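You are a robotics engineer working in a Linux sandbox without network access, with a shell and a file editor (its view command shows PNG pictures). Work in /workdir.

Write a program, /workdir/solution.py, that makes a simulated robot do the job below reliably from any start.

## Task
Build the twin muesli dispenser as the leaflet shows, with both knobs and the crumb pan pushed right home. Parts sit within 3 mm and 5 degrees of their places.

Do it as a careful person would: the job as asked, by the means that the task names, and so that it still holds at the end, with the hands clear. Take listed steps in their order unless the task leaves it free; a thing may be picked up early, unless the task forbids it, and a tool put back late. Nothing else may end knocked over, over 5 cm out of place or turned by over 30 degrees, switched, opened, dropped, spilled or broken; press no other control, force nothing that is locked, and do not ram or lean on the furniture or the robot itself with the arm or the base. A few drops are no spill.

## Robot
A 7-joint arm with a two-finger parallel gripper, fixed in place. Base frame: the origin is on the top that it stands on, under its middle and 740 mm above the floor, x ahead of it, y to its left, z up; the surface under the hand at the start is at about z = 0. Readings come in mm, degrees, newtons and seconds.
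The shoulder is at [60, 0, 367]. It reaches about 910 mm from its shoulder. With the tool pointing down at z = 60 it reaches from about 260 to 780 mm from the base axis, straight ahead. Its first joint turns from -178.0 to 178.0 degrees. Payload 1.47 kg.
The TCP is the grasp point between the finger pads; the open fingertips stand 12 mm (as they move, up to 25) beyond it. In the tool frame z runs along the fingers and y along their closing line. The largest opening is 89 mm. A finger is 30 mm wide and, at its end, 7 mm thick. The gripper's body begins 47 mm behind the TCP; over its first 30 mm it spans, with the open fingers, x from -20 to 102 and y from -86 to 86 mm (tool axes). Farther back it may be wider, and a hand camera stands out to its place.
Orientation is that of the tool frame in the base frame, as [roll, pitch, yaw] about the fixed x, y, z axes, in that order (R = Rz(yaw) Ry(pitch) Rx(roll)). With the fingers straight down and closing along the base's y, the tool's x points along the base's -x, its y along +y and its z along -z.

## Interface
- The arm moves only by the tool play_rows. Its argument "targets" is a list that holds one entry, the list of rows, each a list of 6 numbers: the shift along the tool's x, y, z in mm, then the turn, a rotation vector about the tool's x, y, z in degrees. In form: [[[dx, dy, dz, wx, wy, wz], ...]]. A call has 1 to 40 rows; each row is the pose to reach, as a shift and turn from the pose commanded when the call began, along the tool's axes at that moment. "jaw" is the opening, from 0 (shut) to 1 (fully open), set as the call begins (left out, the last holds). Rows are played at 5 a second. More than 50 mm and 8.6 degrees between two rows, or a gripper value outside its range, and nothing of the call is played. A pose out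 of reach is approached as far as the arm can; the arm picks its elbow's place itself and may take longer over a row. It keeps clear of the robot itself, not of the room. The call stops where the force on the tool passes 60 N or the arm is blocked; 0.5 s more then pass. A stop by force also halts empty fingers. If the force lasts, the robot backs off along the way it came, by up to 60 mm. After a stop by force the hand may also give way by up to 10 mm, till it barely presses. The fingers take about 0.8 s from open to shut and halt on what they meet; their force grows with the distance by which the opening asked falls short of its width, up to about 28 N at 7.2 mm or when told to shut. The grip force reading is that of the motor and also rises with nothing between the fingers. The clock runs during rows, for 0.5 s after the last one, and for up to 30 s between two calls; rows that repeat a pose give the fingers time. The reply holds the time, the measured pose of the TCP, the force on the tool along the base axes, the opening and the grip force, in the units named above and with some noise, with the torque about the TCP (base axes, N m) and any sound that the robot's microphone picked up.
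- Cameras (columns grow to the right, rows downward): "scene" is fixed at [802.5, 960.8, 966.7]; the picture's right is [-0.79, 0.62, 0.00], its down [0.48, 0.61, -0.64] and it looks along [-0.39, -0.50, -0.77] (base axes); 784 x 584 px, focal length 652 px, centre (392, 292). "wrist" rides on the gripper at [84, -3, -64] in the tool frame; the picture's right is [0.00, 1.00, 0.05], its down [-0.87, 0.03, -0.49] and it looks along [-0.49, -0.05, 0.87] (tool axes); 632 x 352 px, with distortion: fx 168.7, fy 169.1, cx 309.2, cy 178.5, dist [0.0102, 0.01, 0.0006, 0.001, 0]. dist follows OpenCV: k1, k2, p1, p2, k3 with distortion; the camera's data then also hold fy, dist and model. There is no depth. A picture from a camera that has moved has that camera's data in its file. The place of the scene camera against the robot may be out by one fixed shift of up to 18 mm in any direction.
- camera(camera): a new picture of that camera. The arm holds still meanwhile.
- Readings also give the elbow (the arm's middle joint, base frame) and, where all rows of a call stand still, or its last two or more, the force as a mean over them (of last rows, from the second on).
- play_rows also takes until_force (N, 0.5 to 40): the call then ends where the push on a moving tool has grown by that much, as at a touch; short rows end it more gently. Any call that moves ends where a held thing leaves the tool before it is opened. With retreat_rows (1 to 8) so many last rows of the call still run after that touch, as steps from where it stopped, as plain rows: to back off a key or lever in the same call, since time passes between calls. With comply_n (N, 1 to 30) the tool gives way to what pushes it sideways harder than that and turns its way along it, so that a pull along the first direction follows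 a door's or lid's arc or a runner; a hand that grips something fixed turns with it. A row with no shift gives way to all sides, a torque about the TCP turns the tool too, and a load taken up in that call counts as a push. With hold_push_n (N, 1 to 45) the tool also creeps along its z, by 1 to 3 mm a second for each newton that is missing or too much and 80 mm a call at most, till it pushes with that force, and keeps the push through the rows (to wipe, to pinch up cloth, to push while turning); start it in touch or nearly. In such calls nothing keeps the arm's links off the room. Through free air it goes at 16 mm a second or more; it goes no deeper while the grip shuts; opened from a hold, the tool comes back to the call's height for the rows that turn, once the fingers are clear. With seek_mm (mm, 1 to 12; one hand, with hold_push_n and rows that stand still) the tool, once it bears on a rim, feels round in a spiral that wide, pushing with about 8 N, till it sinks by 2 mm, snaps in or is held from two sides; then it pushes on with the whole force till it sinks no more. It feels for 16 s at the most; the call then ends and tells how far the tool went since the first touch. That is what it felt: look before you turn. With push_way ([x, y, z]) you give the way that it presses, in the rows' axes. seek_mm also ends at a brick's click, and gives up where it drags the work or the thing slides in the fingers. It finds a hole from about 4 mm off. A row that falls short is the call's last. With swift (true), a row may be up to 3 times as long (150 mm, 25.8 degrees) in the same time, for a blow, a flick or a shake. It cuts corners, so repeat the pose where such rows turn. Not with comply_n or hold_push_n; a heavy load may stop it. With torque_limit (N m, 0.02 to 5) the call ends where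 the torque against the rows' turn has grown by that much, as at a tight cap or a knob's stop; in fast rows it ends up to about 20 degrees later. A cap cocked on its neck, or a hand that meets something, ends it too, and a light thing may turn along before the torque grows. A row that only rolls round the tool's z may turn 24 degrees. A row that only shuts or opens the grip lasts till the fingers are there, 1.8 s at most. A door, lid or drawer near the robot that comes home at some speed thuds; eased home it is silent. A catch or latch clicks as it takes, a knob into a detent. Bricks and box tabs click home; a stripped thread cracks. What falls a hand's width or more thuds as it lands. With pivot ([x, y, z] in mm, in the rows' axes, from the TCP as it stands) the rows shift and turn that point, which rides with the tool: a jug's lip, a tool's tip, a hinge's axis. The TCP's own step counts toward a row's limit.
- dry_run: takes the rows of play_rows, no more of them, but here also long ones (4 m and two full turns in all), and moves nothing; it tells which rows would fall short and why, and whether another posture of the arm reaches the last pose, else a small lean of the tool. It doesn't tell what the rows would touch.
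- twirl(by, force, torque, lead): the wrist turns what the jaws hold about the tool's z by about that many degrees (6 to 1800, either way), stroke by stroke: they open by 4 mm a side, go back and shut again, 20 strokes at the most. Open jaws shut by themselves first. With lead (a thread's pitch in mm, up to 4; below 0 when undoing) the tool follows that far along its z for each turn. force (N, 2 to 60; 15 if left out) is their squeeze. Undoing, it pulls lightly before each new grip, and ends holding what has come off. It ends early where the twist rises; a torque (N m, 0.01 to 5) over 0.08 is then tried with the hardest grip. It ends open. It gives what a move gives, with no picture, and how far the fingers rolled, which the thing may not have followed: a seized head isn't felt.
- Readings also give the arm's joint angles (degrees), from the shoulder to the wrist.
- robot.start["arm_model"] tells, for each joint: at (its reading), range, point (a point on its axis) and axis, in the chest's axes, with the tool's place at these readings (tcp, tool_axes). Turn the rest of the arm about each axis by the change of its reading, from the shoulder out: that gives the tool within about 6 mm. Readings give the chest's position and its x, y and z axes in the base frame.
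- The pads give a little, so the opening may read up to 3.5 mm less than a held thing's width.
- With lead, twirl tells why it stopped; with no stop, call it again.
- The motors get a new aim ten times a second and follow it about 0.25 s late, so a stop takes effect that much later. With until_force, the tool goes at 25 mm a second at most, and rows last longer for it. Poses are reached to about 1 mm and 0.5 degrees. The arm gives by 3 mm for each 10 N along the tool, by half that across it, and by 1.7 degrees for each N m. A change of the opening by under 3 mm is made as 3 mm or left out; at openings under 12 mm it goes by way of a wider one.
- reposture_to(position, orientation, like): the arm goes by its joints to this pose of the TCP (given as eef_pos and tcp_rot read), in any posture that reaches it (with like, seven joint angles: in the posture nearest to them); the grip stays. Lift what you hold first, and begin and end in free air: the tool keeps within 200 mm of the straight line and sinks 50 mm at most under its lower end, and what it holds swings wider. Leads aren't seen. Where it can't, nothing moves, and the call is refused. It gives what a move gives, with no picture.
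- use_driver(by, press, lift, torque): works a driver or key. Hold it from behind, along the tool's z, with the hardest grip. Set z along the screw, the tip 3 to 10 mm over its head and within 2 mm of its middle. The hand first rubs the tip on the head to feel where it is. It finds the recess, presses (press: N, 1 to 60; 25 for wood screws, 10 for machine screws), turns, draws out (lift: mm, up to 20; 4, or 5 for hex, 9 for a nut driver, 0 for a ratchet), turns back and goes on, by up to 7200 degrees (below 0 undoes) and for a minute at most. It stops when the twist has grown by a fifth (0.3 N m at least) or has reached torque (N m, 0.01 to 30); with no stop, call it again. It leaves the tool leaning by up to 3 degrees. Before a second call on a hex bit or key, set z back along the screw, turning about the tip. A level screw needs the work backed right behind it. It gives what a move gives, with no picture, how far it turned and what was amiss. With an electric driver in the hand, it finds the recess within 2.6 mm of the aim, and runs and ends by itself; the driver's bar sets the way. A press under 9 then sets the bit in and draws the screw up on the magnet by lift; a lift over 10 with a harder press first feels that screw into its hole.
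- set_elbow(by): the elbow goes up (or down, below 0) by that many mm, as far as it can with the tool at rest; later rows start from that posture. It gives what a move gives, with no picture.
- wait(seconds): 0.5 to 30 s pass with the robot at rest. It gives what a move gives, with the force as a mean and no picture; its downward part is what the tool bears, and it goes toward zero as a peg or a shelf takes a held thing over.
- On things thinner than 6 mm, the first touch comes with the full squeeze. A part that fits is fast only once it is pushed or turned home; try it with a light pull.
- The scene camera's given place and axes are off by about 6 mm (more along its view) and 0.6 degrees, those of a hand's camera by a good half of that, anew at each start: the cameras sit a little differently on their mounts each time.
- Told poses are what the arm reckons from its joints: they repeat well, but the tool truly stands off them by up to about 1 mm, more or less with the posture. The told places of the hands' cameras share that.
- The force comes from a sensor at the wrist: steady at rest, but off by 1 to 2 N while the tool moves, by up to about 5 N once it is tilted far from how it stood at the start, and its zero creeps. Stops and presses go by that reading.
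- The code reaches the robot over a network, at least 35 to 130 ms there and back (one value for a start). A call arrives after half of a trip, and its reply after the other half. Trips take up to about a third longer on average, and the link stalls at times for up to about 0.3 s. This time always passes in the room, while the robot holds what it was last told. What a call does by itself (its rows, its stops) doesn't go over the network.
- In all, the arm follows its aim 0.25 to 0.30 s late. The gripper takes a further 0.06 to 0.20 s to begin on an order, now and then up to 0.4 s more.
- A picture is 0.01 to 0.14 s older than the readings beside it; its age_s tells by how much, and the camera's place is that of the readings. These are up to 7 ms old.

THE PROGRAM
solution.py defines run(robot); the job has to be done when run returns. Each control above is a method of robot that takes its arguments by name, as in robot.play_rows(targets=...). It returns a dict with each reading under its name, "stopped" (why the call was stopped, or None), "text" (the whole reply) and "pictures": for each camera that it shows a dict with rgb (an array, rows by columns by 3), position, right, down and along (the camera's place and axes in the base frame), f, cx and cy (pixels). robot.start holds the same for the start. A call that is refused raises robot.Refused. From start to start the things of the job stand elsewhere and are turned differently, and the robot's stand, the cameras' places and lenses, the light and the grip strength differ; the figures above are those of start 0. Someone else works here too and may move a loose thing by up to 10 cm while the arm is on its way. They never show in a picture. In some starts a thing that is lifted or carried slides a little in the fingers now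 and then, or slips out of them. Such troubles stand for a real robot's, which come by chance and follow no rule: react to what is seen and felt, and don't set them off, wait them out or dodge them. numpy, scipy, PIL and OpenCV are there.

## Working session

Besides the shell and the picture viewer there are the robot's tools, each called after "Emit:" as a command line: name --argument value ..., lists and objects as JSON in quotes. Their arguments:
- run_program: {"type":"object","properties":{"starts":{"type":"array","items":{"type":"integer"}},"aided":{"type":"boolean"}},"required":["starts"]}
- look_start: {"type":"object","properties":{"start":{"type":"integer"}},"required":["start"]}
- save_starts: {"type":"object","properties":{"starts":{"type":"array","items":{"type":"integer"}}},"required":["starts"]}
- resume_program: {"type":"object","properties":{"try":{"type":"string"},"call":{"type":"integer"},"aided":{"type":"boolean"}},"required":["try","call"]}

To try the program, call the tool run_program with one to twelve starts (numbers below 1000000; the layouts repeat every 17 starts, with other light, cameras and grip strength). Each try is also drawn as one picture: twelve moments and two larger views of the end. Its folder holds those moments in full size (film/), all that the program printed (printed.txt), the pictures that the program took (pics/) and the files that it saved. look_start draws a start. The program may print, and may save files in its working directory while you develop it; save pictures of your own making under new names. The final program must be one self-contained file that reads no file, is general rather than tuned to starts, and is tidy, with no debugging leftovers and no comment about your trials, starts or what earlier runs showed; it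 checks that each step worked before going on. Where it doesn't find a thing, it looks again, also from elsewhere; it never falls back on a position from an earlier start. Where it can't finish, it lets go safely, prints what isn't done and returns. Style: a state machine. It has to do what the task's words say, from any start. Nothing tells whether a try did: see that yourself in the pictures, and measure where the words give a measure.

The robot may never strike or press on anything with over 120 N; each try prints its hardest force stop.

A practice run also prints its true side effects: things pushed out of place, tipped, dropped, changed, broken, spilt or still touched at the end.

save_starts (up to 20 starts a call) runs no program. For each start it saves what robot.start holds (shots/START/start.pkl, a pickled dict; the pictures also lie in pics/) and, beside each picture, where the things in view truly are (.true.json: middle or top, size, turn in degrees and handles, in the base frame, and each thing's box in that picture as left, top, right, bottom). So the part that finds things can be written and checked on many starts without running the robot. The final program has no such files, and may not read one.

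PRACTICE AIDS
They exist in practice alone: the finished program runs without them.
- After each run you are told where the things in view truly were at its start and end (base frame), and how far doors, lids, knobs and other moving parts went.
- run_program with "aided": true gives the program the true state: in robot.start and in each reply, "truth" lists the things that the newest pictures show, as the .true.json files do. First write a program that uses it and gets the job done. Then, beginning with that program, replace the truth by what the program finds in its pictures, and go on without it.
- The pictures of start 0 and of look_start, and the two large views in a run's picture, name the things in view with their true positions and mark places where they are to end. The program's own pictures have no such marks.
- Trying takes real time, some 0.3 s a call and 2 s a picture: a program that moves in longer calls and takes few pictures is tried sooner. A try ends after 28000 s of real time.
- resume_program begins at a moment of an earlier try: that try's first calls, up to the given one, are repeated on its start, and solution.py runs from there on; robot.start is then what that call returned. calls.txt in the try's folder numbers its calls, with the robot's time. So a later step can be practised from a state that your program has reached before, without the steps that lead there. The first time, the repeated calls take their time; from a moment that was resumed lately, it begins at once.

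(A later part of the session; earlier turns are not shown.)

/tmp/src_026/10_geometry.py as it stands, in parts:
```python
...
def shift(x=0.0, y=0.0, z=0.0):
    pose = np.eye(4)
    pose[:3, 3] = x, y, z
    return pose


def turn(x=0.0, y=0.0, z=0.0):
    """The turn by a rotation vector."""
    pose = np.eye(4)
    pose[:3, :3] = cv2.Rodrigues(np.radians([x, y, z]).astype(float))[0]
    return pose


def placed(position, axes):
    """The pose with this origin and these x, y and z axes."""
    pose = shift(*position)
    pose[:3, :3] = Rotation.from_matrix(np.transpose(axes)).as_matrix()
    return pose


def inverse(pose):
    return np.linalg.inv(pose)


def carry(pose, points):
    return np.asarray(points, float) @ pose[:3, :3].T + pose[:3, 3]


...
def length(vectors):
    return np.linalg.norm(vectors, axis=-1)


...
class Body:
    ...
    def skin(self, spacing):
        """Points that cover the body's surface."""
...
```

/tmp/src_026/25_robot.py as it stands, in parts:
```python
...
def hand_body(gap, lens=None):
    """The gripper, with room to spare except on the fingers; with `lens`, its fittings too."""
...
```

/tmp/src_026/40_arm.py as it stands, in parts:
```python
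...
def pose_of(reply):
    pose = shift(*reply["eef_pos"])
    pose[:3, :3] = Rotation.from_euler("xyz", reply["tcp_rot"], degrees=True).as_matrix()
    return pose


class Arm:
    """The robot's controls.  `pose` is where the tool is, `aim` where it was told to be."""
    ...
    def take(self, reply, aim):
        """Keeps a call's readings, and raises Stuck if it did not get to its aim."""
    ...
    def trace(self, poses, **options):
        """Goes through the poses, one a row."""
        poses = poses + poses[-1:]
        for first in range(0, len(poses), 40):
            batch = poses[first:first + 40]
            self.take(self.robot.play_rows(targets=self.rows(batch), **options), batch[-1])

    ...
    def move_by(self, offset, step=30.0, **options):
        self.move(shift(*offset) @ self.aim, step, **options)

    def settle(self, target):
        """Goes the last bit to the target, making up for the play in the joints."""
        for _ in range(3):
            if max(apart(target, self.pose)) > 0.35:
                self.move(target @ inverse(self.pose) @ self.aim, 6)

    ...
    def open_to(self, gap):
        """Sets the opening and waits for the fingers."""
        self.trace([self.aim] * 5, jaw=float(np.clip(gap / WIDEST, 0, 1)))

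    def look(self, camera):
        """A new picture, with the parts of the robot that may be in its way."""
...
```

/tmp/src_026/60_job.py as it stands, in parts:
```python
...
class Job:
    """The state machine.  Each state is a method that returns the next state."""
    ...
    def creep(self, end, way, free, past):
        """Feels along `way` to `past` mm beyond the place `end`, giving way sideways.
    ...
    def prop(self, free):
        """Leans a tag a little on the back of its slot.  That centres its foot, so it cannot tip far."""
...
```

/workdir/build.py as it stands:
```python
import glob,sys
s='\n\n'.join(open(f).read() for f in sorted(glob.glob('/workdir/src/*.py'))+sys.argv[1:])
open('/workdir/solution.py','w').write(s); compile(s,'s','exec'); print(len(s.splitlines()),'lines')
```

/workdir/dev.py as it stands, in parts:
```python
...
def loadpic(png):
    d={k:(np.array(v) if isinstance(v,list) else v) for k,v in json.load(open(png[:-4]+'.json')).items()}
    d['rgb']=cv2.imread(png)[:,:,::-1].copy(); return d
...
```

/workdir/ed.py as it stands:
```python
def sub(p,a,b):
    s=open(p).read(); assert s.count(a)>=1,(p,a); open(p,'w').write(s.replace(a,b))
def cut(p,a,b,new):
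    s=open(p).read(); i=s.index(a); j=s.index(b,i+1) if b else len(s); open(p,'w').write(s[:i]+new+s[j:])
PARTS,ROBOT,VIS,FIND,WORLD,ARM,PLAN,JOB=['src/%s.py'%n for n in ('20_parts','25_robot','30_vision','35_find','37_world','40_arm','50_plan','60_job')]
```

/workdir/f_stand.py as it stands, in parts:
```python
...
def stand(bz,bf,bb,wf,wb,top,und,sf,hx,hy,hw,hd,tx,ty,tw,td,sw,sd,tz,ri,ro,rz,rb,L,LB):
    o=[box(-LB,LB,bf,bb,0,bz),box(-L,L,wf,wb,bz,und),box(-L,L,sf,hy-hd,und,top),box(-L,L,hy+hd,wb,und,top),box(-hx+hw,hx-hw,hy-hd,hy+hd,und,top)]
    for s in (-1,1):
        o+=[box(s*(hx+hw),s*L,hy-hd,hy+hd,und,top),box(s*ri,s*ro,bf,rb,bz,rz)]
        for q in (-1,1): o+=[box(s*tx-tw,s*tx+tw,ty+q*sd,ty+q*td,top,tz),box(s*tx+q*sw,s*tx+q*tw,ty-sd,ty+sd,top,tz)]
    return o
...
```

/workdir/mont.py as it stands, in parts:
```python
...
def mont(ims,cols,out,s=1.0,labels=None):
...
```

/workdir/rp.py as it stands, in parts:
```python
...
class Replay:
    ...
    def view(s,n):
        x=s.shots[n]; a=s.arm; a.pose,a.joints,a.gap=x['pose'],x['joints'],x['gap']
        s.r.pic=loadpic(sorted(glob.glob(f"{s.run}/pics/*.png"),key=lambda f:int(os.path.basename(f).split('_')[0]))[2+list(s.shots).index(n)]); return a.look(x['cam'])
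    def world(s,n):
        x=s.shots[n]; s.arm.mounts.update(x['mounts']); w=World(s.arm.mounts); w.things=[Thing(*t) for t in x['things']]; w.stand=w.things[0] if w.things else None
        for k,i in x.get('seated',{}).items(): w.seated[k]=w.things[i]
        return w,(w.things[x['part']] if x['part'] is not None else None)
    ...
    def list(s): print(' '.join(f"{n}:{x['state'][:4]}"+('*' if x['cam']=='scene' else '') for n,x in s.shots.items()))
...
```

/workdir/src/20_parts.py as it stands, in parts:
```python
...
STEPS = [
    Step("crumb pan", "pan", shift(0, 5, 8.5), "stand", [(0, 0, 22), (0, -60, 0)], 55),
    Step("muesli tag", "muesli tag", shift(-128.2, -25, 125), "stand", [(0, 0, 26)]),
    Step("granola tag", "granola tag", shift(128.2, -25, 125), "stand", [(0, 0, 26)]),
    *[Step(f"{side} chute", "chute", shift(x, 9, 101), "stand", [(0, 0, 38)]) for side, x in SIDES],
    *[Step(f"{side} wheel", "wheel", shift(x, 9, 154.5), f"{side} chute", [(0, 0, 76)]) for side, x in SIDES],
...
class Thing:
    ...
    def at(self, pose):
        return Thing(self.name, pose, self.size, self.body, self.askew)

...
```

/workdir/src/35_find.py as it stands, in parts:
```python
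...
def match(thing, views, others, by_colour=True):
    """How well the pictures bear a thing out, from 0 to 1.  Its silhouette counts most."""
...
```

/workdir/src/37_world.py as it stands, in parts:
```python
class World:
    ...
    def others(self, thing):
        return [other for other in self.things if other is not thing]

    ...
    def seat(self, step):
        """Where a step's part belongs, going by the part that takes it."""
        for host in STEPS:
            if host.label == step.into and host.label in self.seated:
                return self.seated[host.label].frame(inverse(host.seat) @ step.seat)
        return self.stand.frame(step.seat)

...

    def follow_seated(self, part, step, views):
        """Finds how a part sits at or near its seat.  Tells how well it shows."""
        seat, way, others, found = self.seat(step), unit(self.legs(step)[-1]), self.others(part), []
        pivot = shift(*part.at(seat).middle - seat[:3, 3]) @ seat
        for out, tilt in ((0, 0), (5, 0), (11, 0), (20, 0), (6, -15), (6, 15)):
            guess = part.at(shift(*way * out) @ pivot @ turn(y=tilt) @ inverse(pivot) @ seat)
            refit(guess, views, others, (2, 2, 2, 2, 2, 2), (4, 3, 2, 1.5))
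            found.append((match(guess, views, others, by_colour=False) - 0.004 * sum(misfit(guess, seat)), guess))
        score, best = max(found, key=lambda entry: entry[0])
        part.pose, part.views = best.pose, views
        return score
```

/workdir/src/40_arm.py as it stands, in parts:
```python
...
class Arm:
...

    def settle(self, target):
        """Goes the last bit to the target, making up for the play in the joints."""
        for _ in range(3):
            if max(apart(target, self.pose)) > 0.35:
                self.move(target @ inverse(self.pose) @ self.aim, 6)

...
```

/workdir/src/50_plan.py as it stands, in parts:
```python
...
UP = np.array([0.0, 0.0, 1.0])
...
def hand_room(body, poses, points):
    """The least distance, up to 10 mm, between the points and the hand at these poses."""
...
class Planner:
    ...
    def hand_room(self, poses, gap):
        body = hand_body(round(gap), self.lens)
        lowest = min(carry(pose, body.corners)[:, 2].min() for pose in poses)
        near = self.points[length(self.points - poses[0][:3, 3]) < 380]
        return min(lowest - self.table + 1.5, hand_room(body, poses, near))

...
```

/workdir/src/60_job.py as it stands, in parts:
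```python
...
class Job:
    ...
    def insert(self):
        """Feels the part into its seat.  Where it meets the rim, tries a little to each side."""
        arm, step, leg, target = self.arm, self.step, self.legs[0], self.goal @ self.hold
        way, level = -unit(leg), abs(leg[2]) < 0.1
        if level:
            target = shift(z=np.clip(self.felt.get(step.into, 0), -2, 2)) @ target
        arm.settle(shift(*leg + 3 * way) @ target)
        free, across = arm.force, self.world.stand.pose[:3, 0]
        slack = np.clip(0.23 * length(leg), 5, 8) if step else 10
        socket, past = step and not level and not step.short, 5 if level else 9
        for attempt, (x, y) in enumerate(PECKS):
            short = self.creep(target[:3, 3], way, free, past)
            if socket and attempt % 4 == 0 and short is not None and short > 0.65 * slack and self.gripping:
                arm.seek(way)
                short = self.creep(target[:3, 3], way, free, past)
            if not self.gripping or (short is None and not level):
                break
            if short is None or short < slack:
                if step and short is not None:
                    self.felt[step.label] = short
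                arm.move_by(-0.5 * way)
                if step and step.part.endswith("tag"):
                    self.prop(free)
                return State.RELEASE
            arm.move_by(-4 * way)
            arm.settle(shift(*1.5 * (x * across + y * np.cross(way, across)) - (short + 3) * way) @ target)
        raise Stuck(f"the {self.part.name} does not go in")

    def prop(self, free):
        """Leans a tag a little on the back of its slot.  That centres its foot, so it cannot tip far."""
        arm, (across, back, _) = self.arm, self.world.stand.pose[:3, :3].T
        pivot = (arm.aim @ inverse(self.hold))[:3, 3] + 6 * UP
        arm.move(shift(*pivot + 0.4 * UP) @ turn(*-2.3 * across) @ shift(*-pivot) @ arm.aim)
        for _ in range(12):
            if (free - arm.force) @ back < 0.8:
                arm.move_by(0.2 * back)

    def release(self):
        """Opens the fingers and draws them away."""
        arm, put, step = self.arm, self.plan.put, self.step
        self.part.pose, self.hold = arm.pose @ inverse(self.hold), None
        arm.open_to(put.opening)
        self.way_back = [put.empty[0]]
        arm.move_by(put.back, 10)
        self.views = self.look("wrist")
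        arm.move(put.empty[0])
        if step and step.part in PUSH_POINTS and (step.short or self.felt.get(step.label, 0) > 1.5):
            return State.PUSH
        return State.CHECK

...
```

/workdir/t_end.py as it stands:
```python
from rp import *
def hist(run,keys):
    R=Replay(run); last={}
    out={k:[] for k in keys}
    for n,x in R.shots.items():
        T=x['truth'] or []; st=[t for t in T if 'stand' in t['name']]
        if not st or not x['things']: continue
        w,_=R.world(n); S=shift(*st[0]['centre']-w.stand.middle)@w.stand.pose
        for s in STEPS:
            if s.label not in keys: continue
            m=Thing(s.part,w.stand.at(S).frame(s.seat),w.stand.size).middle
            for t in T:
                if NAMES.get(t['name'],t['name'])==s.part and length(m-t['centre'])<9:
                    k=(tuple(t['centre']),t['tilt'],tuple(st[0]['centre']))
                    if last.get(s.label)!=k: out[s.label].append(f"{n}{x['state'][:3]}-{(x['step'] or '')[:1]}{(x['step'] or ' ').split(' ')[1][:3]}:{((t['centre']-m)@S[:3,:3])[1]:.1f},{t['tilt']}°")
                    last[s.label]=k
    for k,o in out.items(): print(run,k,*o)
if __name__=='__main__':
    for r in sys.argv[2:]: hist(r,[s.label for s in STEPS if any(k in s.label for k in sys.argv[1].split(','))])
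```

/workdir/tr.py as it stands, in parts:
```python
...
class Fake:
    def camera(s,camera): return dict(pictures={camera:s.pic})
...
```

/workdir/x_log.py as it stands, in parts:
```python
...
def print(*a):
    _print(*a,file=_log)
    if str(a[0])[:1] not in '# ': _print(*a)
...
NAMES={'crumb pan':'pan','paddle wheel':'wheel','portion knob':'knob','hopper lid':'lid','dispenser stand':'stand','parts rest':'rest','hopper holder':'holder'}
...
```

```bash
cd /workdir; export OMP_NUM_THREADS=1; cat > t_inhand.py <<'E'
from rp import *
for run in sys.argv[2:]:
    R=Replay(run); ns=list(R.shots); C=R.L['creeps']
    for s in STEPS:
        if not any(k in s.label for k in sys.argv[1].split(',')): continue
        o=[]
        for n in ns:
            x=R.shots[n]
            if x['step']==s.label and x['state']=='carry' and x['cam']=='scene' or x['step']==s.label and x['state']=='release':
                w,p=R.world(n); T=[t for m in (n,n-1) if m in R.shots for t in R.shots[m]['truth'] or [] if NAMES.get(t['name'],t['name'])==s.part]
                if not T: o.append(f'{n}:?'); continue
                t=min(T,key=lambda t:length(p.middle-t['centre'])); o.append(f"{n}:{((t['centre']-p.middle)@w.stand.pose[:3,:3]).round(1)} {t['tilt']}°")
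        print(run[5:],s.label,*o)
E
python3 t_inhand.py tag runs/026_start{37,40,42}; cat > t2.py <<'E'
from rp import *
R=Replay(sys.argv[1])
for n,l,tr in R.L['creeps']:
    if l and sys.argv[2] in l: print(n,l); print(tr[-int(sys.argv[3]):].round(1))
E
python3 t2.py 026_start37 tag 6; sed -n 238,254p runs/026_start37/calls.txt | cut -c1-200
```

```text
026_start37 muesli tag 175:[ 0.5  0.5 -4.2] 1° 178:[-0.3 -0.2 -3.8] 0° 201:[-0.5  0.3 -3.8] 3°
026_start37 granola tag 229:[-0.4  0.5 -3.9] 1° 232:[ 0.1 -0.5 -4.8] 1° 253:[ 0.4 -0.1 -4.4] 6°
026_start40 muesli tag 147:[ 0.  -0.2  1.4] 0° 150:[-0.2  0.6  0.8] 0° 173:[-0.7  0.4  0.9] 2°
026_start40 granola tag 192:[ 0.1 -0.   0.8] 0° 195:[-1.1 -0.3 -0.9] 7° 217:[-2.2  0.5 -2.8] 1°
026_start42 muesli tag 231:[-0.9  0.7  1.7] 0° 234:[-0.4  0.9 -1.1] 0° 258:[-0.   0.9 -1.1] 3°
026_start42 granola tag 279:[-1.7  0.4  0.8] 0° 282:[-2.   0.5 -0.5] 1° 307:[-1.7  0.8 -1.3] 1°
192 muesli tag
[[ 0.3  0.1  9.6  0.4  0.   0.1]
 [ 0.3  0.3  7.6  0.3  0.3  0.2]
 [ 0.3  0.2  5.6  0.5 -0.1  0.2]
 [ 0.1 -0.1  4.8 -0.5  1.1  3.9]
 [ 0.1 -0.2  4.8 -0.3  1.   4. ]
 [ 0.2 -0.2  4.8 -0.1  0.7  3.8]]
196 muesli tag
[[ 0.4  0.   4.7 -0.9  1.3  6.1]
 [ 0.4 -0.1  4.7 -0.7  1.1  5.7]
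 [ 0.4  0.   4.7  0.4  0.2  5.2]]
244 granola tag
[[ 0.1  0.7 14.3 -0.  -0.7  0.4]
 [-0.   0.7 12.4  0.4 -0.3  0.5]
 [ 0.4  0.6 10.2  0.3 -0.3  0.4]
 [-0.   0.7  8.1  0.3 -0.3  0.4]
 [ 0.   0.4  5.9  0.2 -0.5  0.3]
 [ 0.2  0.5  5.  -0.1  0.4  3.2]]
247 granola tag
[[ 0.7  0.5  5.4 -0.6 -0.6  4.6]
 [ 0.7  0.6  5.4 -0.7 -0.2  4.6]]
238 332.9 s play_rows
239 333.8 s play_rows
240 334.8 s play_rows
241 335.8 s play_rows
242 336.7 s play_rows
243 337.7 s play_rows
244 338.6 s play_rows
245 355.4 s play_rows
246 356.4 s play_rows
247 357.3 s play_rows
248 358.3 s play_rows
249 359.3 s play_rows
250 360.3 s play_rows
251 362.4 s play_rows
252 364.4 s play_rows
253 364.4 s camera
254 365.4 s play_rows
```

```bash
cd /workdir; cat x_t.py; echo ------; cat x_aid.py
```

```text
def run(robot):
    np.set_printoptions(precision=1,suppress=True,linewidth=200)
    arm=Arm.__new__(Arm); arm.robot=robot; arm.take(robot.start,pose_of(robot.start))
    R=turn(z=52)[:3,:3]; way=-UP; rng=np.random.default_rng(0)
    r=robot.reposture_to(position=(arm.pose[:3,3]+(0,0,5)).tolist(),orientation=robot.start['tcp_rot'],like=arm.joints.tolist()); centre=arm.pose; arm.take(r,shift(z=5)@centre)
    def tilt():
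        t=[t for t in robot.camera(camera='scene')['truth'] if 'muesli' in t['name']][0]; return t
    j=Job.__new__(Job); j.arm=arm
    for k in range(12):
        ang=(0,2.5,3.3)[k%3]
        arm.settle(shift(*R@(0,rng.uniform(-.5,.5),5))@centre)
        if k==0: free=arm.force
        j.creep(centre[:3,3],way,free); n=0
        if ang:
            pivot=arm.pose[:3,3]-(0,0,42)
            arm.move(shift(*pivot+0.25*(arm.force-free)[2]*UP)@turn(*-ang*R[:,0])@shift(*-pivot)@arm.aim)
            while n<12 and (free-arm.force)@R[:,1]<0.8: arm.move_by(0.2*R[:,1]); n+=1
        else: arm.move_by(0.5*UP)
        F=(arm.force-free)@R
        arm.open_to(24); robot.wait(seconds=1); a=tilt()
        arm.move(centre,4); arm.move_by(-12.3*R[:,1],1.5); arm.move(centre,4); robot.wait(seconds=1); b=tilt()
        arm.move_by(12.3*R[:,1],1.5); arm.move(centre,4); robot.wait(seconds=1); c=tilt()
        print(ang,n,F,[(t['tilt'],round(float((t['centre']-centre[:3,3])@R[:,1]),1)) for t in (a,b,c)])
        arm.open_to(0); arm.move_by(5*UP,3)
------
# ---- DEV aided survey
def true_thing(t,size):
    n=NAMES.get(t['name'],t['name'])
    if n not in SHAPES: return None
    R=turn(z=t['yaw'])
    if n=='leaflet': size=t['size'][0]/443
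    if n=='hopper' and t['tilt']>45:
        h=t['foot_top_z'][1]-t['foot_top_z'][0]; R=R@(turn(x=-90) if h<98*size else turn(y=90))
    if n=='holder' and t['tilt']>100: R=R@DOWN
    return Thing(n,shift(*t['centre'])@R@shift(*-SHAPES[n].body.middle*size),size)
def aided_survey(self):
    arm=self.arm; c=arm.chain; w=self.world; V=[]
    def go(p,h):
        b=c.bearing(p); r=np.clip(length((p-c.shoulder)[:2]),300,660)
        T=c.around(b,r,340)@turn(z=h-b)@DOWN; q=c.postures(T)[0]; q0=arm.joints
        arm.swing(q,T)
    sc=arm.robot.start['pictures']['scene']; hit=sc['position']-sc['along']*sc['position'][2]/sc['along'][2]; b0=c.bearing(hit); r0=length((hit-c.shoulder)[:2])
    arm.move(shift(z=max(0,360-arm.pose[2,3]))@arm.aim)
    for b in (b0-15,b0+10): go(c.around(b,r0+20,0)[:3,3],b); V.append(arm.look('wrist'))
    w.find_stand(V,hit)
    for a in (-110,0,110):
        p=w.stand.world((-30,-40,0)); T=shift(p[0],p[1],235)@turn(z=c.bearing(p)+a)@DOWN; arm.swing(c.postures(T)[0],T); V.append(arm.look('wrist'))
    for k,(x,y) in enumerate([(100,130),(400,-60),(200,-130),(-20,-130),(-230,-130),(-430,-80)]):
        go(carry(w.stand.pose,(x,y,0)),heading(w.stand.pose)-90); V.append(arm.look('wrist'))
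    T=c.around(c.bearing(w.stand.world((-430,0,0))),380,420)@DOWN; arm.swing(c.postures(T)[0],T); self.aside=T,arm.joints
    arm.look('scene'); w.calibrate_wrist(V)
    for s in LOG['shots']:
        for t in s['truth']:
            x=true_thing(t,w.stand.size)
            if x and not any(o.name==x.name and length(o.middle-x.middle)<10 for o in w.things):
                if x.name=='hopper' and x.pose[2,2]<.5:
                    x=max([x,x.at(shift(*x.middle)@HALF_TURN@shift(*-x.middle)@x.pose)],key=lambda y:match(y,V,[]))
                w.things.append(x)
    for r in w.named('rest'):
        for e in self.strategy.planner().lookouts(r.middle,2,arm.joints): self.travel(*e); V.append(arm.look('wrist'))
    for t in w.things: t.views=best_views(t,V,w.things,3)
    w.footprints=[t.world(t.body.corners) for t in w.things]
    return State.CHOOSE
Job.survey=aided_survey

def aided_search(self):
    w=self.world
    if self.part not in w.things:
        self.travel(*self.aside); self.arm.look('scene')
        for t in LOG['shots'][-1]['truth']:
            x=true_thing(t,w.stand.size)
            if x and x.name==self.part.name and not any(o.name==x.name and length(o.middle-x.middle)<20 for o in w.things):
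                print('fell',t)
                if t['tilt']!=(90 if x.name in('wheel','knob') else 0): return State.FINISH
                w.things.append(x); return State.CHOOSE
        return State.FINISH
    return State.CHOOSE
Job.search=aided_search
```

```bash
cd /workdir; python3 - <<'E'
from ed import *
cut(JOB,'    def prop(','    def release','''    def centre(self, free):
        """Feels for both walls of a tag's slot and stops midway, where the tag cannot tip far."""
        arm, back, walls = self.arm, self.world.stand.pose[:3, 1], []
        foot = carry(inverse(arm.pose) @ self.goal, (0, 0, 6))
        for way in (back, -back):
            for _ in range(14):
                if (free - arm.force) @ way < 0.8:
                    arm.move_by(0.25 * way)
            walls.append(carry(arm.pose, foot) @ back)
        for _ in range(14):
            if carry(arm.pose, foot) @ back < np.mean(walls) - 0.1:
                arm.move_by(0.2 * back)
        self.walls = walls + [carry(arm.pose, foot) @ back]  # DEV

''')
sub(JOB,'self.prop(free)','self.centre(free)')
E
cat > x_t.py <<'E'
import pickle,types
def run(robot):
    np.set_printoptions(precision=1,suppress=True,linewidth=200)
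    arm=Arm.__new__(Arm); arm.robot=robot; arm.take(robot.start,pose_of(robot.start))
    S,G=np.array(SG); R=S[:3,:3]; way=-UP; rng=np.random.default_rng(0)
    r=robot.reposture_to(position=(arm.pose[:3,3]+(0,0,5)).tolist(),orientation=robot.start['tcp_rot'],like=arm.joints.tolist()); centre=arm.pose; arm.take(r,shift(z=5)@centre)
    def tilt(): return min([t for t in robot.camera(camera='scene')['truth']+robot.camera(camera='wrist')['truth'] if 'tag' in t['name']],key=lambda t:length(t['centre']-G[:3,3]))
    Job.goal=G; j=Job.__new__(Job); j.arm=arm; j.world=types.SimpleNamespace(stand=types.SimpleNamespace(pose=S))
    for k in range(6):
        arm.settle(shift(*R@(0,rng.uniform(-.5,.5),5))@centre)
        if k==0:
            arm.move_by(12*UP,3); free=arm.force
        j.creep(centre[:3,3],way,free,9)
        arm.move_by(0.5*UP); tr=[]; take=arm.take
        def t(*a): take(*a); tr.append(np.r_[(carry(arm.pose,(0,0,40))-G[:3,3])@R[:,1],((arm.force-free)@R)[1:]])
        arm.take=t; j.centre(free); del arm.take
        if k<1: print(np.array(tr).T)
        F=(arm.force-free)@R
        arm.open_to(24); robot.wait(seconds=1); a=tilt()
        print(len(tr),np.round(j.walls-G[:3,3]@R[:,1],2).tolist(),F,a['tilt'],round(float((a['centre']-G[:3,3])@R[:,1]),1))
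        arm.open_to(0); arm.move_by(5*UP,3)
E
cat > t2.py <<'E'
from rp import *
R=Replay(sys.argv[1]); n=[n for n,l,tr in R.L['creeps'] if l==sys.argv[2]][-1]; m=max(k for k in R.shots if k<n)
w,p=R.world(m); open('x_sg.py','w').write('SG='+repr([w.stand.pose.tolist(),w.seat([s for s in STEPS if s.label==sys.argv[2]][0]).tolist()])); print(n)
E
python3 t2.py 026_start37 'granola tag'; python3 build.py x_t.py x_sg.py
```

```text
247
2143 lines
```

Emit:
resume_program --try "026_start37" --call 244 --aided true

```text
start 37: the program ran to its end; ended at 525 s after 183 calls; force stops 0; side effects: mu tag b is still touched; picture: runs/027_start37/film.png
truly, at the start (base frame, mm): crumb pan middle [421.0, 220.0, 8.0], turned -73.0 degrees; muesli tag middle [401.0, 502.0, 19.0], turned -81.0 degrees; chute middle [201.0, -33.0, 37.0], turned 56.0 degrees; paddle wheel middle [324.0, -42.0, 11.0], turned 99.0 degrees; portion knob middle [528.0, -169.0, 12.0], turned -156.0 degrees; hopper middle [321.0, -186.0, 74.0], turned 132.0 degrees; hopper lid middle [498.0, 23.0, 7.0], turned -52.0 degrees; granola tag middle [470.0, -191.0, 19.0], turned 38.0 degrees; chute middle [71.0, 462.0, 37.0], turned -64.0 degrees; paddle wheel middle [367.0, 370.0, 11.0], turned 98.0 degrees; portion knob middle [409.0, 447.0, 12.0], turned 109.0 degrees; hopper middle [87.0, 658.0, 65.0], turned -44.0 degrees; hopper lid middle [320.0, 661.0, 7.0], turned 156.0 degrees; dispenser stand middle [252.0, 207.0, 59.0], turned 102.0 degrees; parts rest middle [492.0, -182.0, 2.0], turned -158.0 degrees; hopper holder middle [321.0, -186.0, 2.0], turned 132.0 degrees
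truly, at the end (base frame, mm): crumb pan middle [247.0, 206.0, 18.0], turned 102.0 degrees; muesli tag middle [301.0, 87.0, 138.0], turned -78.0 degrees; chute middle [201.0, -33.0, 37.0], turned 56.0 degrees; paddle wheel middle [324.0, -42.0, 11.0], turned 99.0 degrees; portion knob middle [528.0, -169.0, 12.0], turned -156.0 degrees; hopper middle [321.0, -186.0, 74.0], turned 132.0 degrees; hopper lid middle [498.0, 23.0, 7.0], turned -52.0 degrees; granola tag middle [250.0, 337.0, 142.0], turned 102.0 degrees; chute middle [71.0, 462.0, 37.0], turned -64.0 degrees; paddle wheel middle [367.0, 370.0, 11.0], turned 98.0 degrees; portion knob middle [409.0, 447.0, 12.0], turned 109.0 degrees; hopper middle [87.0, 658.0, 65.0], turned -44.0 degrees; hopper lid middle [320.0, 661.0, 7.0], turned 156.0 degrees; dispenser stand middle [252.0, 207.0, 59.0], turned 102.0 degrees; parts rest middle [399.0, 484.0, 2.0], turned 109.0 degrees; hopper holder middle [181.0, 551.0, 2.0], turned -91.0 degrees
[[ 0.4  0.3  0.5  0.5  0.5  0.6  0.6  0.6  0.1  0.1  0.  -0.   0.   0.6]
 [ 0.2 -0.2 -1.  -1.4  0.1 -0.1 -0.3  0.   0.8 -0.1 -0.1 -0.3  0.  -0.6]
 [ 3.2  2.9  3.1  2.8  4.4  3.9  3.2  4.2  4.8  3.9  4.3  3.3  4.   3.8]]
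14 [0.15, -0.27, 0.2] [ 0.1 -0.6  3.8] 6 -1.4
15 [1.04, 0.85, 0.85] [0.9 1.  4.1] 0 0.6
19 [1.29, 1.0, 1.24] [ 0.7 -1.8  3. ] 6 -1.4
22 [0.92, 0.37, 0.85] [-0.1  0.2  3.6] 0 0.6
9 [0.22, 0.15, 0.15] [-0.4  1.4  4.5] 0 0.4
10 [0.22, 0.15, 0.15] [0.5 0.8 4.3] 2 -0.4
```

```bash
cd /workdir; python3 - <<'E'
from ed import *
cut(JOB,'    def centre(','    def release','''    def centre(self, free):
        """Feels for both walls of a tag's slot and stops midway, where the tag cannot tip far."""
        arm, back, walls = self.arm, self.world.stand.pose[:3, 1], []
        foot = carry(inverse(arm.pose) @ self.goal, (0, 0, 6))
        arm.inch(0.5 * UP, lambda: (arm.force - free)[2] < 0.6)
        arm.move_by(0.4 * UP)
        for way in (back, -back):
            arm.inch(0.25 * way, lambda: (free - arm.force) @ way > 0.8)
            walls.append(carry(arm.pose, foot) @ back)
        arm.inch(0.15 * back, lambda: carry(arm.pose, foot) @ back > np.mean(walls) - 0.15)
        self.walls = walls + [carry(arm.pose, foot) @ back]  # DEV

''')
sub(ARM,'''    def settle(self''','''    def inch(self, offset, arrived):
        """Repeats a tiny step, a limited number of times, until `arrived()` holds."""
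        for _ in range(16):
            if not arrived():
                self.move_by(offset)

    def settle(self''')
E
sed -i 's/if k<1: print/if k<2: print/' x_t.py; python3 build.py x_t.py x_sg.py
```

```text
2147 lines
```

Emit:
resume_program --try "026_start37" --call 244 --aided true

```text
start 37: the program ran to its end; ended at 601 s after 264 calls; force stops 0; side effects: mu tag b is still touched; picture: runs/028_start37/film.png
truly, at the start (base frame, mm): crumb pan middle [421.0, 220.0, 8.0], turned -73.0 degrees; muesli tag middle [401.0, 502.0, 19.0], turned -81.0 degrees; chute middle [201.0, -33.0, 37.0], turned 56.0 degrees; paddle wheel middle [324.0, -42.0, 11.0], turned 99.0 degrees; portion knob middle [528.0, -169.0, 12.0], turned -156.0 degrees; hopper middle [321.0, -186.0, 74.0], turned 132.0 degrees; hopper lid middle [498.0, 23.0, 7.0], turned -52.0 degrees; granola tag middle [470.0, -191.0, 19.0], turned 38.0 degrees; chute middle [71.0, 462.0, 37.0], turned -64.0 degrees; paddle wheel middle [367.0, 370.0, 11.0], turned 98.0 degrees; portion knob middle [409.0, 447.0, 12.0], turned 109.0 degrees; hopper middle [87.0, 658.0, 65.0], turned -44.0 degrees; hopper lid middle [320.0, 661.0, 7.0], turned 156.0 degrees; dispenser stand middle [252.0, 207.0, 59.0], turned 102.0 degrees; parts rest middle [492.0, -182.0, 2.0], turned -158.0 degrees; hopper holder middle [321.0, -186.0, 2.0], turned 132.0 degrees
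truly, at the end (base frame, mm): crumb pan middle [248.0, 206.0, 18.0], turned 102.0 degrees; muesli tag middle [301.0, 87.0, 138.0], turned -78.0 degrees; chute middle [201.0, -33.0, 37.0], turned 56.0 degrees; paddle wheel middle [324.0, -42.0, 11.0], turned 99.0 degrees; portion knob middle [528.0, -169.0, 12.0], turned -156.0 degrees; hopper middle [321.0, -186.0, 74.0], turned 132.0 degrees; hopper lid middle [498.0, 23.0, 7.0], turned -52.0 degrees; granola tag middle [249.0, 337.0, 143.0], turned 102.0 degrees; chute middle [71.0, 462.0, 37.0], turned -64.0 degrees; paddle wheel middle [367.0, 370.0, 11.0], turned 98.0 degrees; portion knob middle [409.0, 447.0, 12.0], turned 109.0 degrees; hopper middle [87.0, 658.0, 65.0], turned -44.0 degrees; hopper lid middle [320.0, 661.0, 7.0], turned 156.0 degrees; dispenser stand middle [252.0, 207.0, 59.0], turned 102.0 degrees; parts rest middle [399.0, 484.0, 2.0], turned 109.0 degrees; hopper holder middle [181.0, 551.0, 2.0], turned -91.0 degrees
[[ 0.4  0.4  0.4  0.4  0.4  0.4  0.7  0.6  0.6  0.6  0.5  0.5 -0.5 -0.5 -0.5 -0.5 -0.5 -0.8 -0.6 -0.7 -0.7 -0.7 -0.7 -0.7 -0.7 -0.7 -0.7 -0.7  0.4]
 [ 0.  -0.1  0.3  0.1  0.3  0.2 -1.9 -0.8 -0.7 -0.4 -0.6 -0.5  0.4  0.3  0.4  0.2  0.4  2.6  0.9  0.8  0.8  0.9  0.9  1.   0.9  0.8  0.9  0.9  0.3]
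 [ 1.   0.6  0.3  0.2  0.3  0.1  0.2  0.6  0.4  0.4  0.3  0.4  0.3  0.2  0.2  0.3  0.1  0.5  0.1  0.2  0.1  0.1  0.1  0.2  0.3  0.1 -0.1  0.2  0.4]]
29 [0.31, -1.11, 0.07] [0.3 0.3 0.4] 0 0.6
[[-0.2  0.  -0.1 -0.3 -0.3 -0.3 -0.3  0.5  0.5  0.6  0.6  0.6  0.5  0.6  0.6  0.6  0.5  0.5  0.5 -0.1  0.   0.   0.  -0.5 -0.6 -0.7 -0.7 -0.7  0.3]
 [ 0.1  0.5  0.3  0.2  0.4  0.5  0.3 -0.3 -0.8 -0.6 -0.6 -0.5 -2.1 -2.3 -2.3 -0.4 -0.3 -0.3 -0.5  0.6  0.5  0.3  0.2  1.4  1.   1.2  1.1  1.3  0.4]
 [ 3.1  1.2  0.7  0.5  0.4  0.4  0.5  0.2  0.3  0.4  0.6  0.3  1.2  1.2  1.2  0.6  0.6  0.4  0.2  0.2  0.3  0.2  0.1  0.3  0.2  0.2  0.2  0.   0.3]]
29 [0.54, -0.41, 0.41] [0.3 0.4 0.3] 0 0.4
32 [1.22, 0.17, 0.69] [0.8 0.2 0.3] 0 0.6
30 [0.95, 0.0, 0.71] [0.3 0.4 0.1] 0 0.6
29 [0.37, -0.84, 0.1] [0.4 0.1 0. ] 1 0.4
33 [0.56, -0.67, 0.04] [0.6 0.2 0.3] 0 0.6
```

```bash
cd /workdir; python3 - <<'E'
from ed import *
cut(JOB,'    def centre(','    def release','''    def centre(self, free):
        """Feels for both walls of a tag's slot and stops midway, where the tag cannot tip far."""
        arm, back, walls = self.arm, self.world.stand.pose[:3, 1], []
        foot = carry(inverse(arm.pose) @ self.goal, (0, 0, 6))
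        arm.inch(0.5 * UP, lambda: (arm.force - free)[2] < 0.8)
        arm.move_by(0.5 * UP)
        for way in (back, -back):
            arm.inch(0.3 * way, lambda: (free - arm.force) @ way > 0.8)
            walls.append(carry(arm.pose, foot) @ back)
        self.walls = walls[:]  # DEV
        for _ in range(5):
            off = np.mean(walls) - carry(arm.pose, foot) @ back
            if abs(off) > 0.2:  # the joints stick in a move this small, so it is made with a hop
                target = shift(*off * back) @ arm.aim
                arm.trace([shift(z=height) @ target for height in (2, 4, 2, 0)])
                self.walls.append(carry(arm.pose, foot) @ back)  # DEV

''')
E
sed -i 's/if k<2: print/if k<0: print/;s/range(6)/range(8)/' x_t.py; python3 build.py x_t.py x_sg.py
```

```text
2152 lines
```

Emit:
resume_program --try "026_start37" --call 244 --aided true

```text
start 37: the program ran to its end; ended at 597 s after 239 calls; force stops 0; side effects: mu tag b is still touched; picture: runs/029_start37/film.png
truly, at the start (base frame, mm): crumb pan middle [421.0, 220.0, 8.0], turned -73.0 degrees; muesli tag middle [401.0, 502.0, 19.0], turned -81.0 degrees; chute middle [201.0, -33.0, 37.0], turned 56.0 degrees; paddle wheel middle [324.0, -42.0, 11.0], turned 99.0 degrees; portion knob middle [528.0, -169.0, 12.0], turned -156.0 degrees; hopper middle [321.0, -186.0, 74.0], turned 132.0 degrees; hopper lid middle [498.0, 23.0, 7.0], turned -52.0 degrees; granola tag middle [470.0, -191.0, 19.0], turned 38.0 degrees; chute middle [71.0, 462.0, 37.0], turned -64.0 degrees; paddle wheel middle [367.0, 370.0, 11.0], turned 98.0 degrees; portion knob middle [409.0, 447.0, 12.0], turned 109.0 degrees; hopper middle [87.0, 658.0, 65.0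], turned -44.0 degrees; hopper lid middle [320.0, 661.0, 7.0], turned 156.0 degrees; dispenser stand middle [252.0, 207.0, 59.0], turned 102.0 degrees; parts rest middle [492.0, -182.0, 2.0], turned -158.0 degrees; hopper holder middle [321.0, -186.0, 2.0], turned 132.0 degrees
truly, at the end (base frame, mm): crumb pan middle [248.0, 206.0, 18.0], turned 102.0 degrees; muesli tag middle [301.0, 87.0, 138.0], turned -78.0 degrees; chute middle [201.0, -33.0, 37.0], turned 56.0 degrees; paddle wheel middle [324.0, -42.0, 11.0], turned 99.0 degrees; portion knob middle [528.0, -169.0, 12.0], turned -156.0 degrees; hopper middle [321.0, -186.0, 74.0], turned 132.0 degrees; hopper lid middle [498.0, 23.0, 7.0], turned -52.0 degrees; granola tag middle [249.0, 337.0, 143.0], turned 102.0 degrees; chute middle [71.0, 462.0, 37.0], turned -64.0 degrees; paddle wheel middle [367.0, 370.0, 11.0], turned 98.0 degrees; portion knob middle [409.0, 447.0, 12.0], turned 109.0 degrees; hopper middle [87.0, 658.0, 65.0], turned -44.0 degrees; hopper lid middle [320.0, 661.0, 7.0], turned 156.0 degrees; dispenser stand middle [252.0, 207.0, 59.0], turned 102.0 degrees; parts rest middle [399.0, 484.0, 2.0], turned 109.0 degrees; hopper holder middle [181.0, 551.0, 2.0], turned -91.0 degrees
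14 [0.11, -1.17, -1.07, -0.6] [0.1 0.3 0.5] 0 -0.4
16 [0.47, -0.68, -0.77, 0.49, -0.45, -0.2] [-0.   0.3  0.4] 0 -0.4
20 [1.07, -0.11, -0.25, 0.85, 0.2, 0.34] [0.3 0.5 0.5] 0 -0.4
19 [1.21, 0.01, 0.04, 0.71] [0.5 0.4 0.1] 0 -0.4
13 [0.26, -0.91, -0.89, 0.1, -0.87, -0.45] [0.3 0.  0.6] 4 -1.4
16 [0.27, -0.92, -0.98, 0.11, 0.13, -0.87, 0.08] [0.6 0.2 0.2] 0 0.6
20 [0.37, -0.74, -0.8, -0.78, 0.3, 0.3, -0.78] [0.4 0.3 0.1] 0 -0.4
15 [0.48, -0.82, -0.81, -0.05] [0.4 0.3 0.6] 2 -0.4
```

```bash
cd /workdir; ls runs/029_start37/pics | head -8; cat > t2.py <<'E'
from rp import *
ims=[]
for r in ('027','029'):
    for f in sorted(glob.glob(f'runs/{r}_start37/pics/*wrist.png'))[-(6 if r=='027' else 8):]:
        ims.append(cv2.resize(cv2.imread(f)[130:270,260:380],None,fx=1.5,fy=1.5,interpolation=cv2.INTER_CUBIC))
mont(ims,7,'v/a.png',labels='6 0 6 0 0 2 0 0 0 0 4 0 0 2'.split())
E
python3 t2.py
```

```text
308_scene.json
308_scene.png
309_wrist.json
309_wrist.png
339_scene.json
339_scene.png
340_wrist.json
340_wrist.png
```

View /workdir/v/a.png

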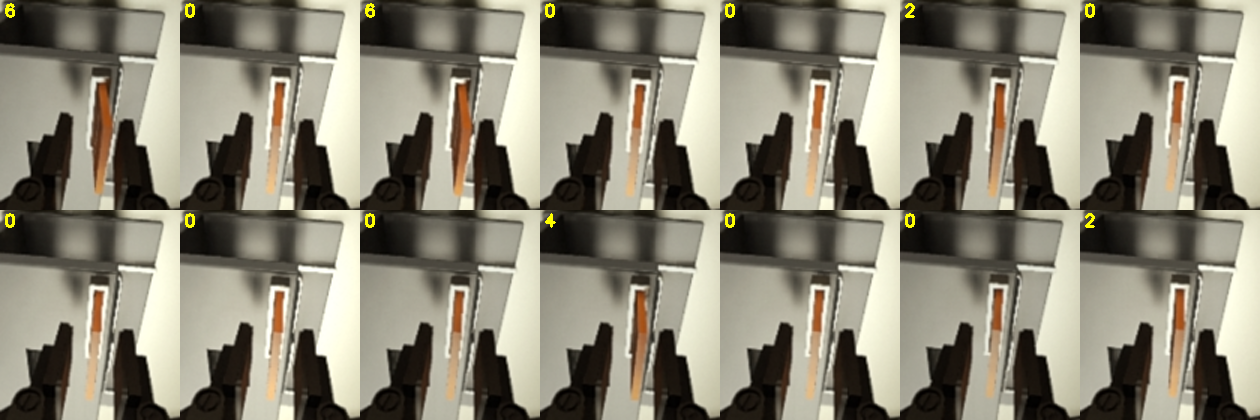

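```bash
cd /workdir; export OMP_NUM_THREADS=1; python3 - <<'E'
from ed import *
sub(WORLD,'''    def follow_seated(self''','''    def sway(self, tag, step, view):
        """By how many degrees a tag leans in its slot, going by a picture of it edge-on."""
        def score(angle):
            poses = [self.seat(step) @ shift(y=side) @ turn(x=angle) for side in np.arange(-2, 2.1, 0.4)]
            return max(match(tag.at(pose), [view], self.others(tag), by_colour=False) for pose in poses)

        angles = np.arange(-8, 9)
        return np.average(angles, weights=np.exp(60 * np.array([score(angle) for angle in angles])))

    def follow_seated(self''')
E
cat > t2.py <<'E'
from rp import *
R=Replay('026_start37'); w,p=R.world(253); step=STEPS[2]; a=R.arm; v0=R.view(253); rel=inverse(v0.told)@a.pose; o=[]
for r in ('027','028','029'):
    for f in sorted(glob.glob(f'runs/{r}_start37/pics/*wrist.png'))[-(6 if r<'029' else 8):]:
        pic=R.r.pic=loadpic(f); a.pose=placed(pic['position'],[pic['right'],pic['down'],pic['along']])@rel; a.gap=24
        o.append(round(float(w.sway(p,step,a.look('wrist'))),1))
print(o,'\n6 0 6 0 0 2 | 0 0 0 0 1 0 | 0 0 0 0 4 0 0 2')
for run in sorted(glob.glob('runs/02[2346]_*/log.pkl')):
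    R=Replay(run[:-8]); o=[]
    for n,x in R.shots.items():
        if x['state']=='release' and 'tag' in (x['step'] or ''):
            w,p=R.world(n); T=[t['tilt'] for t in x['truth'] if t['name']==p.name]
            o.append(f"{T} {w.sway(p,[s for s in STEPS if s.label==p.name][0],R.view(n)):.1f}")
    print(run,*o)
E
python3 t2.py;  python3 t_end.py tag $(ls -d runs/0{19,20,22,23,24}_*/log.pkl | sed 's/.log.pkl//') 2>&1 | sed -E 's/:-?[0-9.]+,/:/g' | cut -c6-200
```

```text
[6.2, 0.1, 5.6, -0.1, -0.0, 1.6, -0.0, -0.0, 0.0, 0.0, -1.0, -0.0, 0.9, 0.9, 0.4, 0.2, 4.8, -0.1, 0.9, 1.8] 
6 0 6 0 0 2 | 0 0 0 0 1 0 | 0 0 0 0 4 0 0 2
runs/022_start34/log.pkl [0] -0.8 [0] -0.7
runs/022_start38/log.pkl
runs/022_start39/log.pkl [0] 0.2 [0] 0.2
runs/024_start37/log.pkl [6] -5.6
runs/024_start38/log.pkl [0] 0.3 [0] 0.3
runs/024_start42/log.pkl [0] -0.3 [0] 0.7
runs/024_start46/log.pkl [0] -4.1 [] -1.1
runs/024_start47/log.pkl [0] 0.1 [] -0.2
runs/024_start50/log.pkl [4] -3.0 [5] 4.4
runs/026_start37/log.pkl [3] -3.3 [6] -4.5
runs/026_start40/log.pkl [2] -3.0 [1] -1.5
runs/026_start42/log.pkl [3] -3.0 [1] -0.3
runs/026_start43/log.pkl [4] -3.4 [1] -0.4
runs/026_start44/log.pkl [4] -3.7 [4] -3.9
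runs/026_start48/log.pkl [3] -2.3 [3] -3.9
019_start0 muesli tag
019_start0 granola tag
019_start7 muesli tag
019_start7 granola tag
020_start0 muesli tag 154rel-mtag:0° 249rel-lchu:0° 397rec-rwhe:0°
020_start0 granola tag 188rel-gtag:0° 397rec-rwhe:0°
020_start3 muesli tag 144rel-mtag:18° 255rel-lchu:17° 434rel-lwhe:18° 480rel-rkno:18° 524rel-lkno:17° 539pus-lkno:17°
020_start3 granola tag 201rel-gtag:0° 255rel-lchu:0° 434rel-lwhe:0° 480rel-rkno:0° 524rel-lkno:0°
020_start5 muesli tag 135rel-mtag:4° 268rel-lchu:4° 428rel-rkno:4°
020_start5 granola tag 191rel-gtag:2° 227rel-rchu:0°
020_start7 muesli tag 111rel-mtag:0° 355rel-lkno:5° 414rel-rkno:6°
020_start7 granola tag 148rel-gtag:0°
022_start34 muesli tag 220rel-mtag:0°
022_start34 granola tag 263rel-gtag:0° 566rel-rkno:0°
022_start38 muesli tag
022_start38 granola tag
022_start39 muesli tag 184rel-mtag:0° 228rel-gtag:6° 471rel-rkno:6°
022_start39 granola tag 228rel-gtag:0° 471rel-rkno:0° 519rel-lkno:5°
024_start37 muesli tag 225rel-mtag:6°
024_start37 granola tag
024_start38 muesli tag 217rel-mtag:0° 258rel-gtag:0° 299rel-lchu:0° 623rel-lkno:0°
024_start38 granola tag 258rel-gtag:0° 528rel-rkno:3° 623rel-lkno:0°
024_start42 muesli tag 237rel-mtag:0° 277rel-gtag:0°
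024_start42 granola tag 277rel-gtag:0° 536rel-rkno:0°
024_start46 muesli tag 179rel-mtag:0° 529rel-lkno:0° 531che-lkno:0°
024_start46 granola tag 239car-lchu:2° 262rel-lchu:1° 265che-lchu:0° 499car-lkno:4°
024_start47 muesli tag 237rel-mtag:0°
024_start47 granola tag 331app-lchu:0°
024_start50 muesli tag 212rel-mtag:4° 307rel-lchu:4° 353rel-rchu:4° 514rel-rkno:4° 565rel-lkno:4° 609rel-rhop:4°
024_start50 granola tag 257rel-gtag:5° 307rel-lchu:5° 353rel-rchu:5° 514rel-rkno:5° 565rel-lkno:5° 609rel-rhop:6°ls: cannot access 'runs/023_*/log.pkl': No such file or directory
```

```bash
cd /workdir; export OMP_NUM_THREADS=1; cat > t2.py <<'E'
from rp import *
for run in sorted(glob.glob('runs/02[0246]_*/log.pkl')):
    R=Replay(run[:-8]); o=[]; hold=None
    for n,x in R.shots.items():
        if x['hold'] is not None: hold=x['hold']; s0=R.world(n)[0].stand.pose
        if x['state']=='release' and 'knob' in (x['step'] or ''):
            w,p=R.world(n); tags=np.vstack([t.world(t.body.skin(1.5)) for t in w.things if 'tag' in t.name])
            tr=np.vstack([c[2] for c in R.L.get('creeps',[]) if c[1]==x['step'] and len(c[2])]+[np.zeros((1,6))])
            o.append(f"{x['step'][:1]} room {hand_room(hand_body(round(x['gap']),R.arm.lens),[p.pose@hold],tags):.1f} F {abs(tr[:,3:]).max(0).round(1)} n>1.2: {(tr[:,4]<-1.2).sum()} |")
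    print(run[5:16],*o)
R=Replay('026_start42')
for n,l,tr in R.L['creeps']:
    if l and 'knob' in l: print(n,l); print(tr[-9:].round(1).T)
E
python3 t2.py
```

```text
020_start0/
020_start3/ r room 2.9 F [1.  2.2 2.1] n>1.2: 5 | l room -1.2 F [0.9 2.2 1.9] n>1.2: 8 |
020_start5/ r room 3.2 F [0.9 2.4 2.5] n>1.2: 5 |
020_start7/ l room 1.8 F [0.5 2.9 0.7] n>1.2: 1 | r room 1.7 F [0.8 3.6 2.8] n>1.2: 8 |
022_start34 l room 1.9 F [0.8 2.9 0.5] n>1.2: 2 | r room 2.5 F [0.8 2.7 0.7] n>1.2: 2 |
022_start38
022_start39 r room 1.6 F [0.6 2.9 1.1] n>1.2: 2 | l room 3.3 F [0.6 2.6 0.5] n>1.2: 1 |
024_start37
024_start38 r room 1.9 F [0.9 3.2 0.3] n>1.2: 2 | l room 1.4 F [0.8 2.4 0.5] n>1.2: 1 |
024_start42 r room 1.9 F [0.6 4.  4.1] n>1.2: 10 | l room 2.5 F [0.6 2.9 1.5] n>1.2: 4 |
024_start46 r room 2.7 F [0.8 2.6 2.2] n>1.2: 7 | l room 0.4 F [0.7 4.6 0.2] n>1.2: 2 |
024_start47 r room 2.2 F [0.8 3.1 2.5] n>1.2: 11 | l room 3.1 F [0.6 2.4 0.8] n>1.2: 1 |
024_start50 r room 0.1 F [0.3 2.  0.4] n>1.2: 3 | l room 0.3 F [0.7 2.2 0.4] n>1.2: 3 |
026_start37 r room 2.8 F [0.3 2.3 0.2] n>1.2: 1 | l room 2.9 F [1.7 3.6 1.6] n>1.2: 4 |
026_start40 r room 2.5 F [0.6 3.  0.4] n>1.2: 1 | l room 4.4 F [0.6 2.3 0.8] n>1.2: 1 |
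026_start42 r room 0.6 F [0.3 3.5 1.5] n>1.2: 2 | l room 1.3 F [0.7 4.  1. ] n>1.2: 2 |
026_start43 l room 2.0 F [1.  4.6 0.8] n>1.2: 2 | r room 2.0 F [0.8 5.6 1. ] n>1.2: 4 |
026_start44 l room 4.9 F [0.5 2.3 0.4] n>1.2: 1 | r room 2.9 F [1.3 3.6 1.2] n>1.2: 11 |
026_start48 l room 2.9 F [0.3 2.4 0.8] n>1.2: 1 | r room 3.5 F [0.5 2.6 0.7] n>1.2: 1 |
554 right knob
[[ -0.3  -0.   -0.5   0.2  -0.1  -0.1  -0.3  -0.4  -0.5]
 [-23.8 -15.5  -7.6  -1.8  -0.9   1.1   2.1   2.4   2.8]
 [ -0.4  -0.3  -0.2  -0.1  -0.3  -0.4  -0.4   0.    1.2]
 [ -0.3  -0.2   0.1  -0.2  -0.2  -0.1  -0.2  -0.3   0. ]
 [  0.1  -0.3  -0.2   0.2  -0.2   0.   -0.2  -2.1  -3.5]
 [  0.3   0.1   0.4  -0.1   0.5   0.3   0.3   1.    1.5]]
601 left knob
[[  0.1   0.3  -0.2   0.4   0.1   0.2   0.2   0.2   0.1]
 [-21.2 -13.5  -5.4  -1.3  -0.3   1.    1.7   2.2   2.8]
 [ -0.    0.2  -0.2   0.1   0.1  -0.    0.2   0.6   1.3]
 [  0.4   0.    0.7   0.1   0.    0.4  -0.1   0.1   0.2]
 [  0.    0.3  -0.3  -0.    0.1  -0.1  -0.3  -1.8  -4. ]
 [  0.1   0.2   0.2   0.6   0.1   0.2   0.2   1.    1. ]]
```

```bash
cd /workdir; export OMP_NUM_THREADS=1; cat > t2.py <<'E'
from rp import *
for run in sorted(glob.glob('runs/026_*/log.pkl')):
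    R=Replay(run[:-8]); hold=None
    for n,x in R.shots.items():
        if x['hold'] is not None: hold=x['hold']
        if x['state']=='release' and 'knob' in (x['step'] or ''):
            w,p=R.world(n); c=p.pose@hold; L=inverse(w.stand.pose)@c
            o={t.name[:5]:[round(hand_room(hand_body(round(g),R.arm.lens),[c],t.world(t.shape.skin)),1) for g in (31.5*p.size,x['gap'])] for t in w.things if t is not p}
            print(run[14:16],x['step'][:1],x['gap'],(L[:3,3]/p.size).round(),L[:3,2].round(2),{k:np.array(v) for k,v in o.items() if min(v)<7})
E
python3 t2.py
```

```text
37 r 51.6 [ 67. -38. 171.] [-0.  0. -1.] {'grano': array([6.3, 2.8])}
37 l 44.7 [-68. -38. 175.] [-0. -0. -1.] {'muesl': array([5.7, 2.9])}
40 r 54.1 [ 67. -37. 169.] [ 0. -0. -1.] {'grano': array([8. , 2.5])}
40 l 46.7 [-69. -38. 168.] [ 0. -0. -1.] {'muesl': array([6. , 4.4])}
42 r 43.9 [ 68. -36. 170.] [-0.01 -0.   -1.  ] {'chute': array([5., 5.]), 'grano': array([5.3, 0.6])}
42 l 43.9 [-68. -36. 175.] [ 0.01 -0.01 -1.  ] {'muesl': array([5.4, 1.3])}
43 l 43.7 [-68. -37. 172.] [-0. -0. -1.] {'chute': array([5.8, 5.8]), 'muesl': array([4.4, 2. ])}
43 r 50.4 [ 62. -36. 175.] [ 0.26  0.   -0.97] {'grano': array([6.3, 2. ])}
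44 l 45.9 [-67. -42. 173.] [ 0.01  0.25 -0.97] {'muesl': array([7. , 4.9])}
44 r 52.1 [ 68. -39. 177.] [ 0.   -0.02 -1.  ] {'grano': array([5.9, 2.9])}
48 l 45.6 [-69. -37. 170.] [ 0.   -0.01 -1.  ] {'muesl': array([5.4, 2.9])}
48 r 45.6 [ 68. -38. 170.] [ 0. -0. -1.] {'grano': array([5.6, 3.5])}
```

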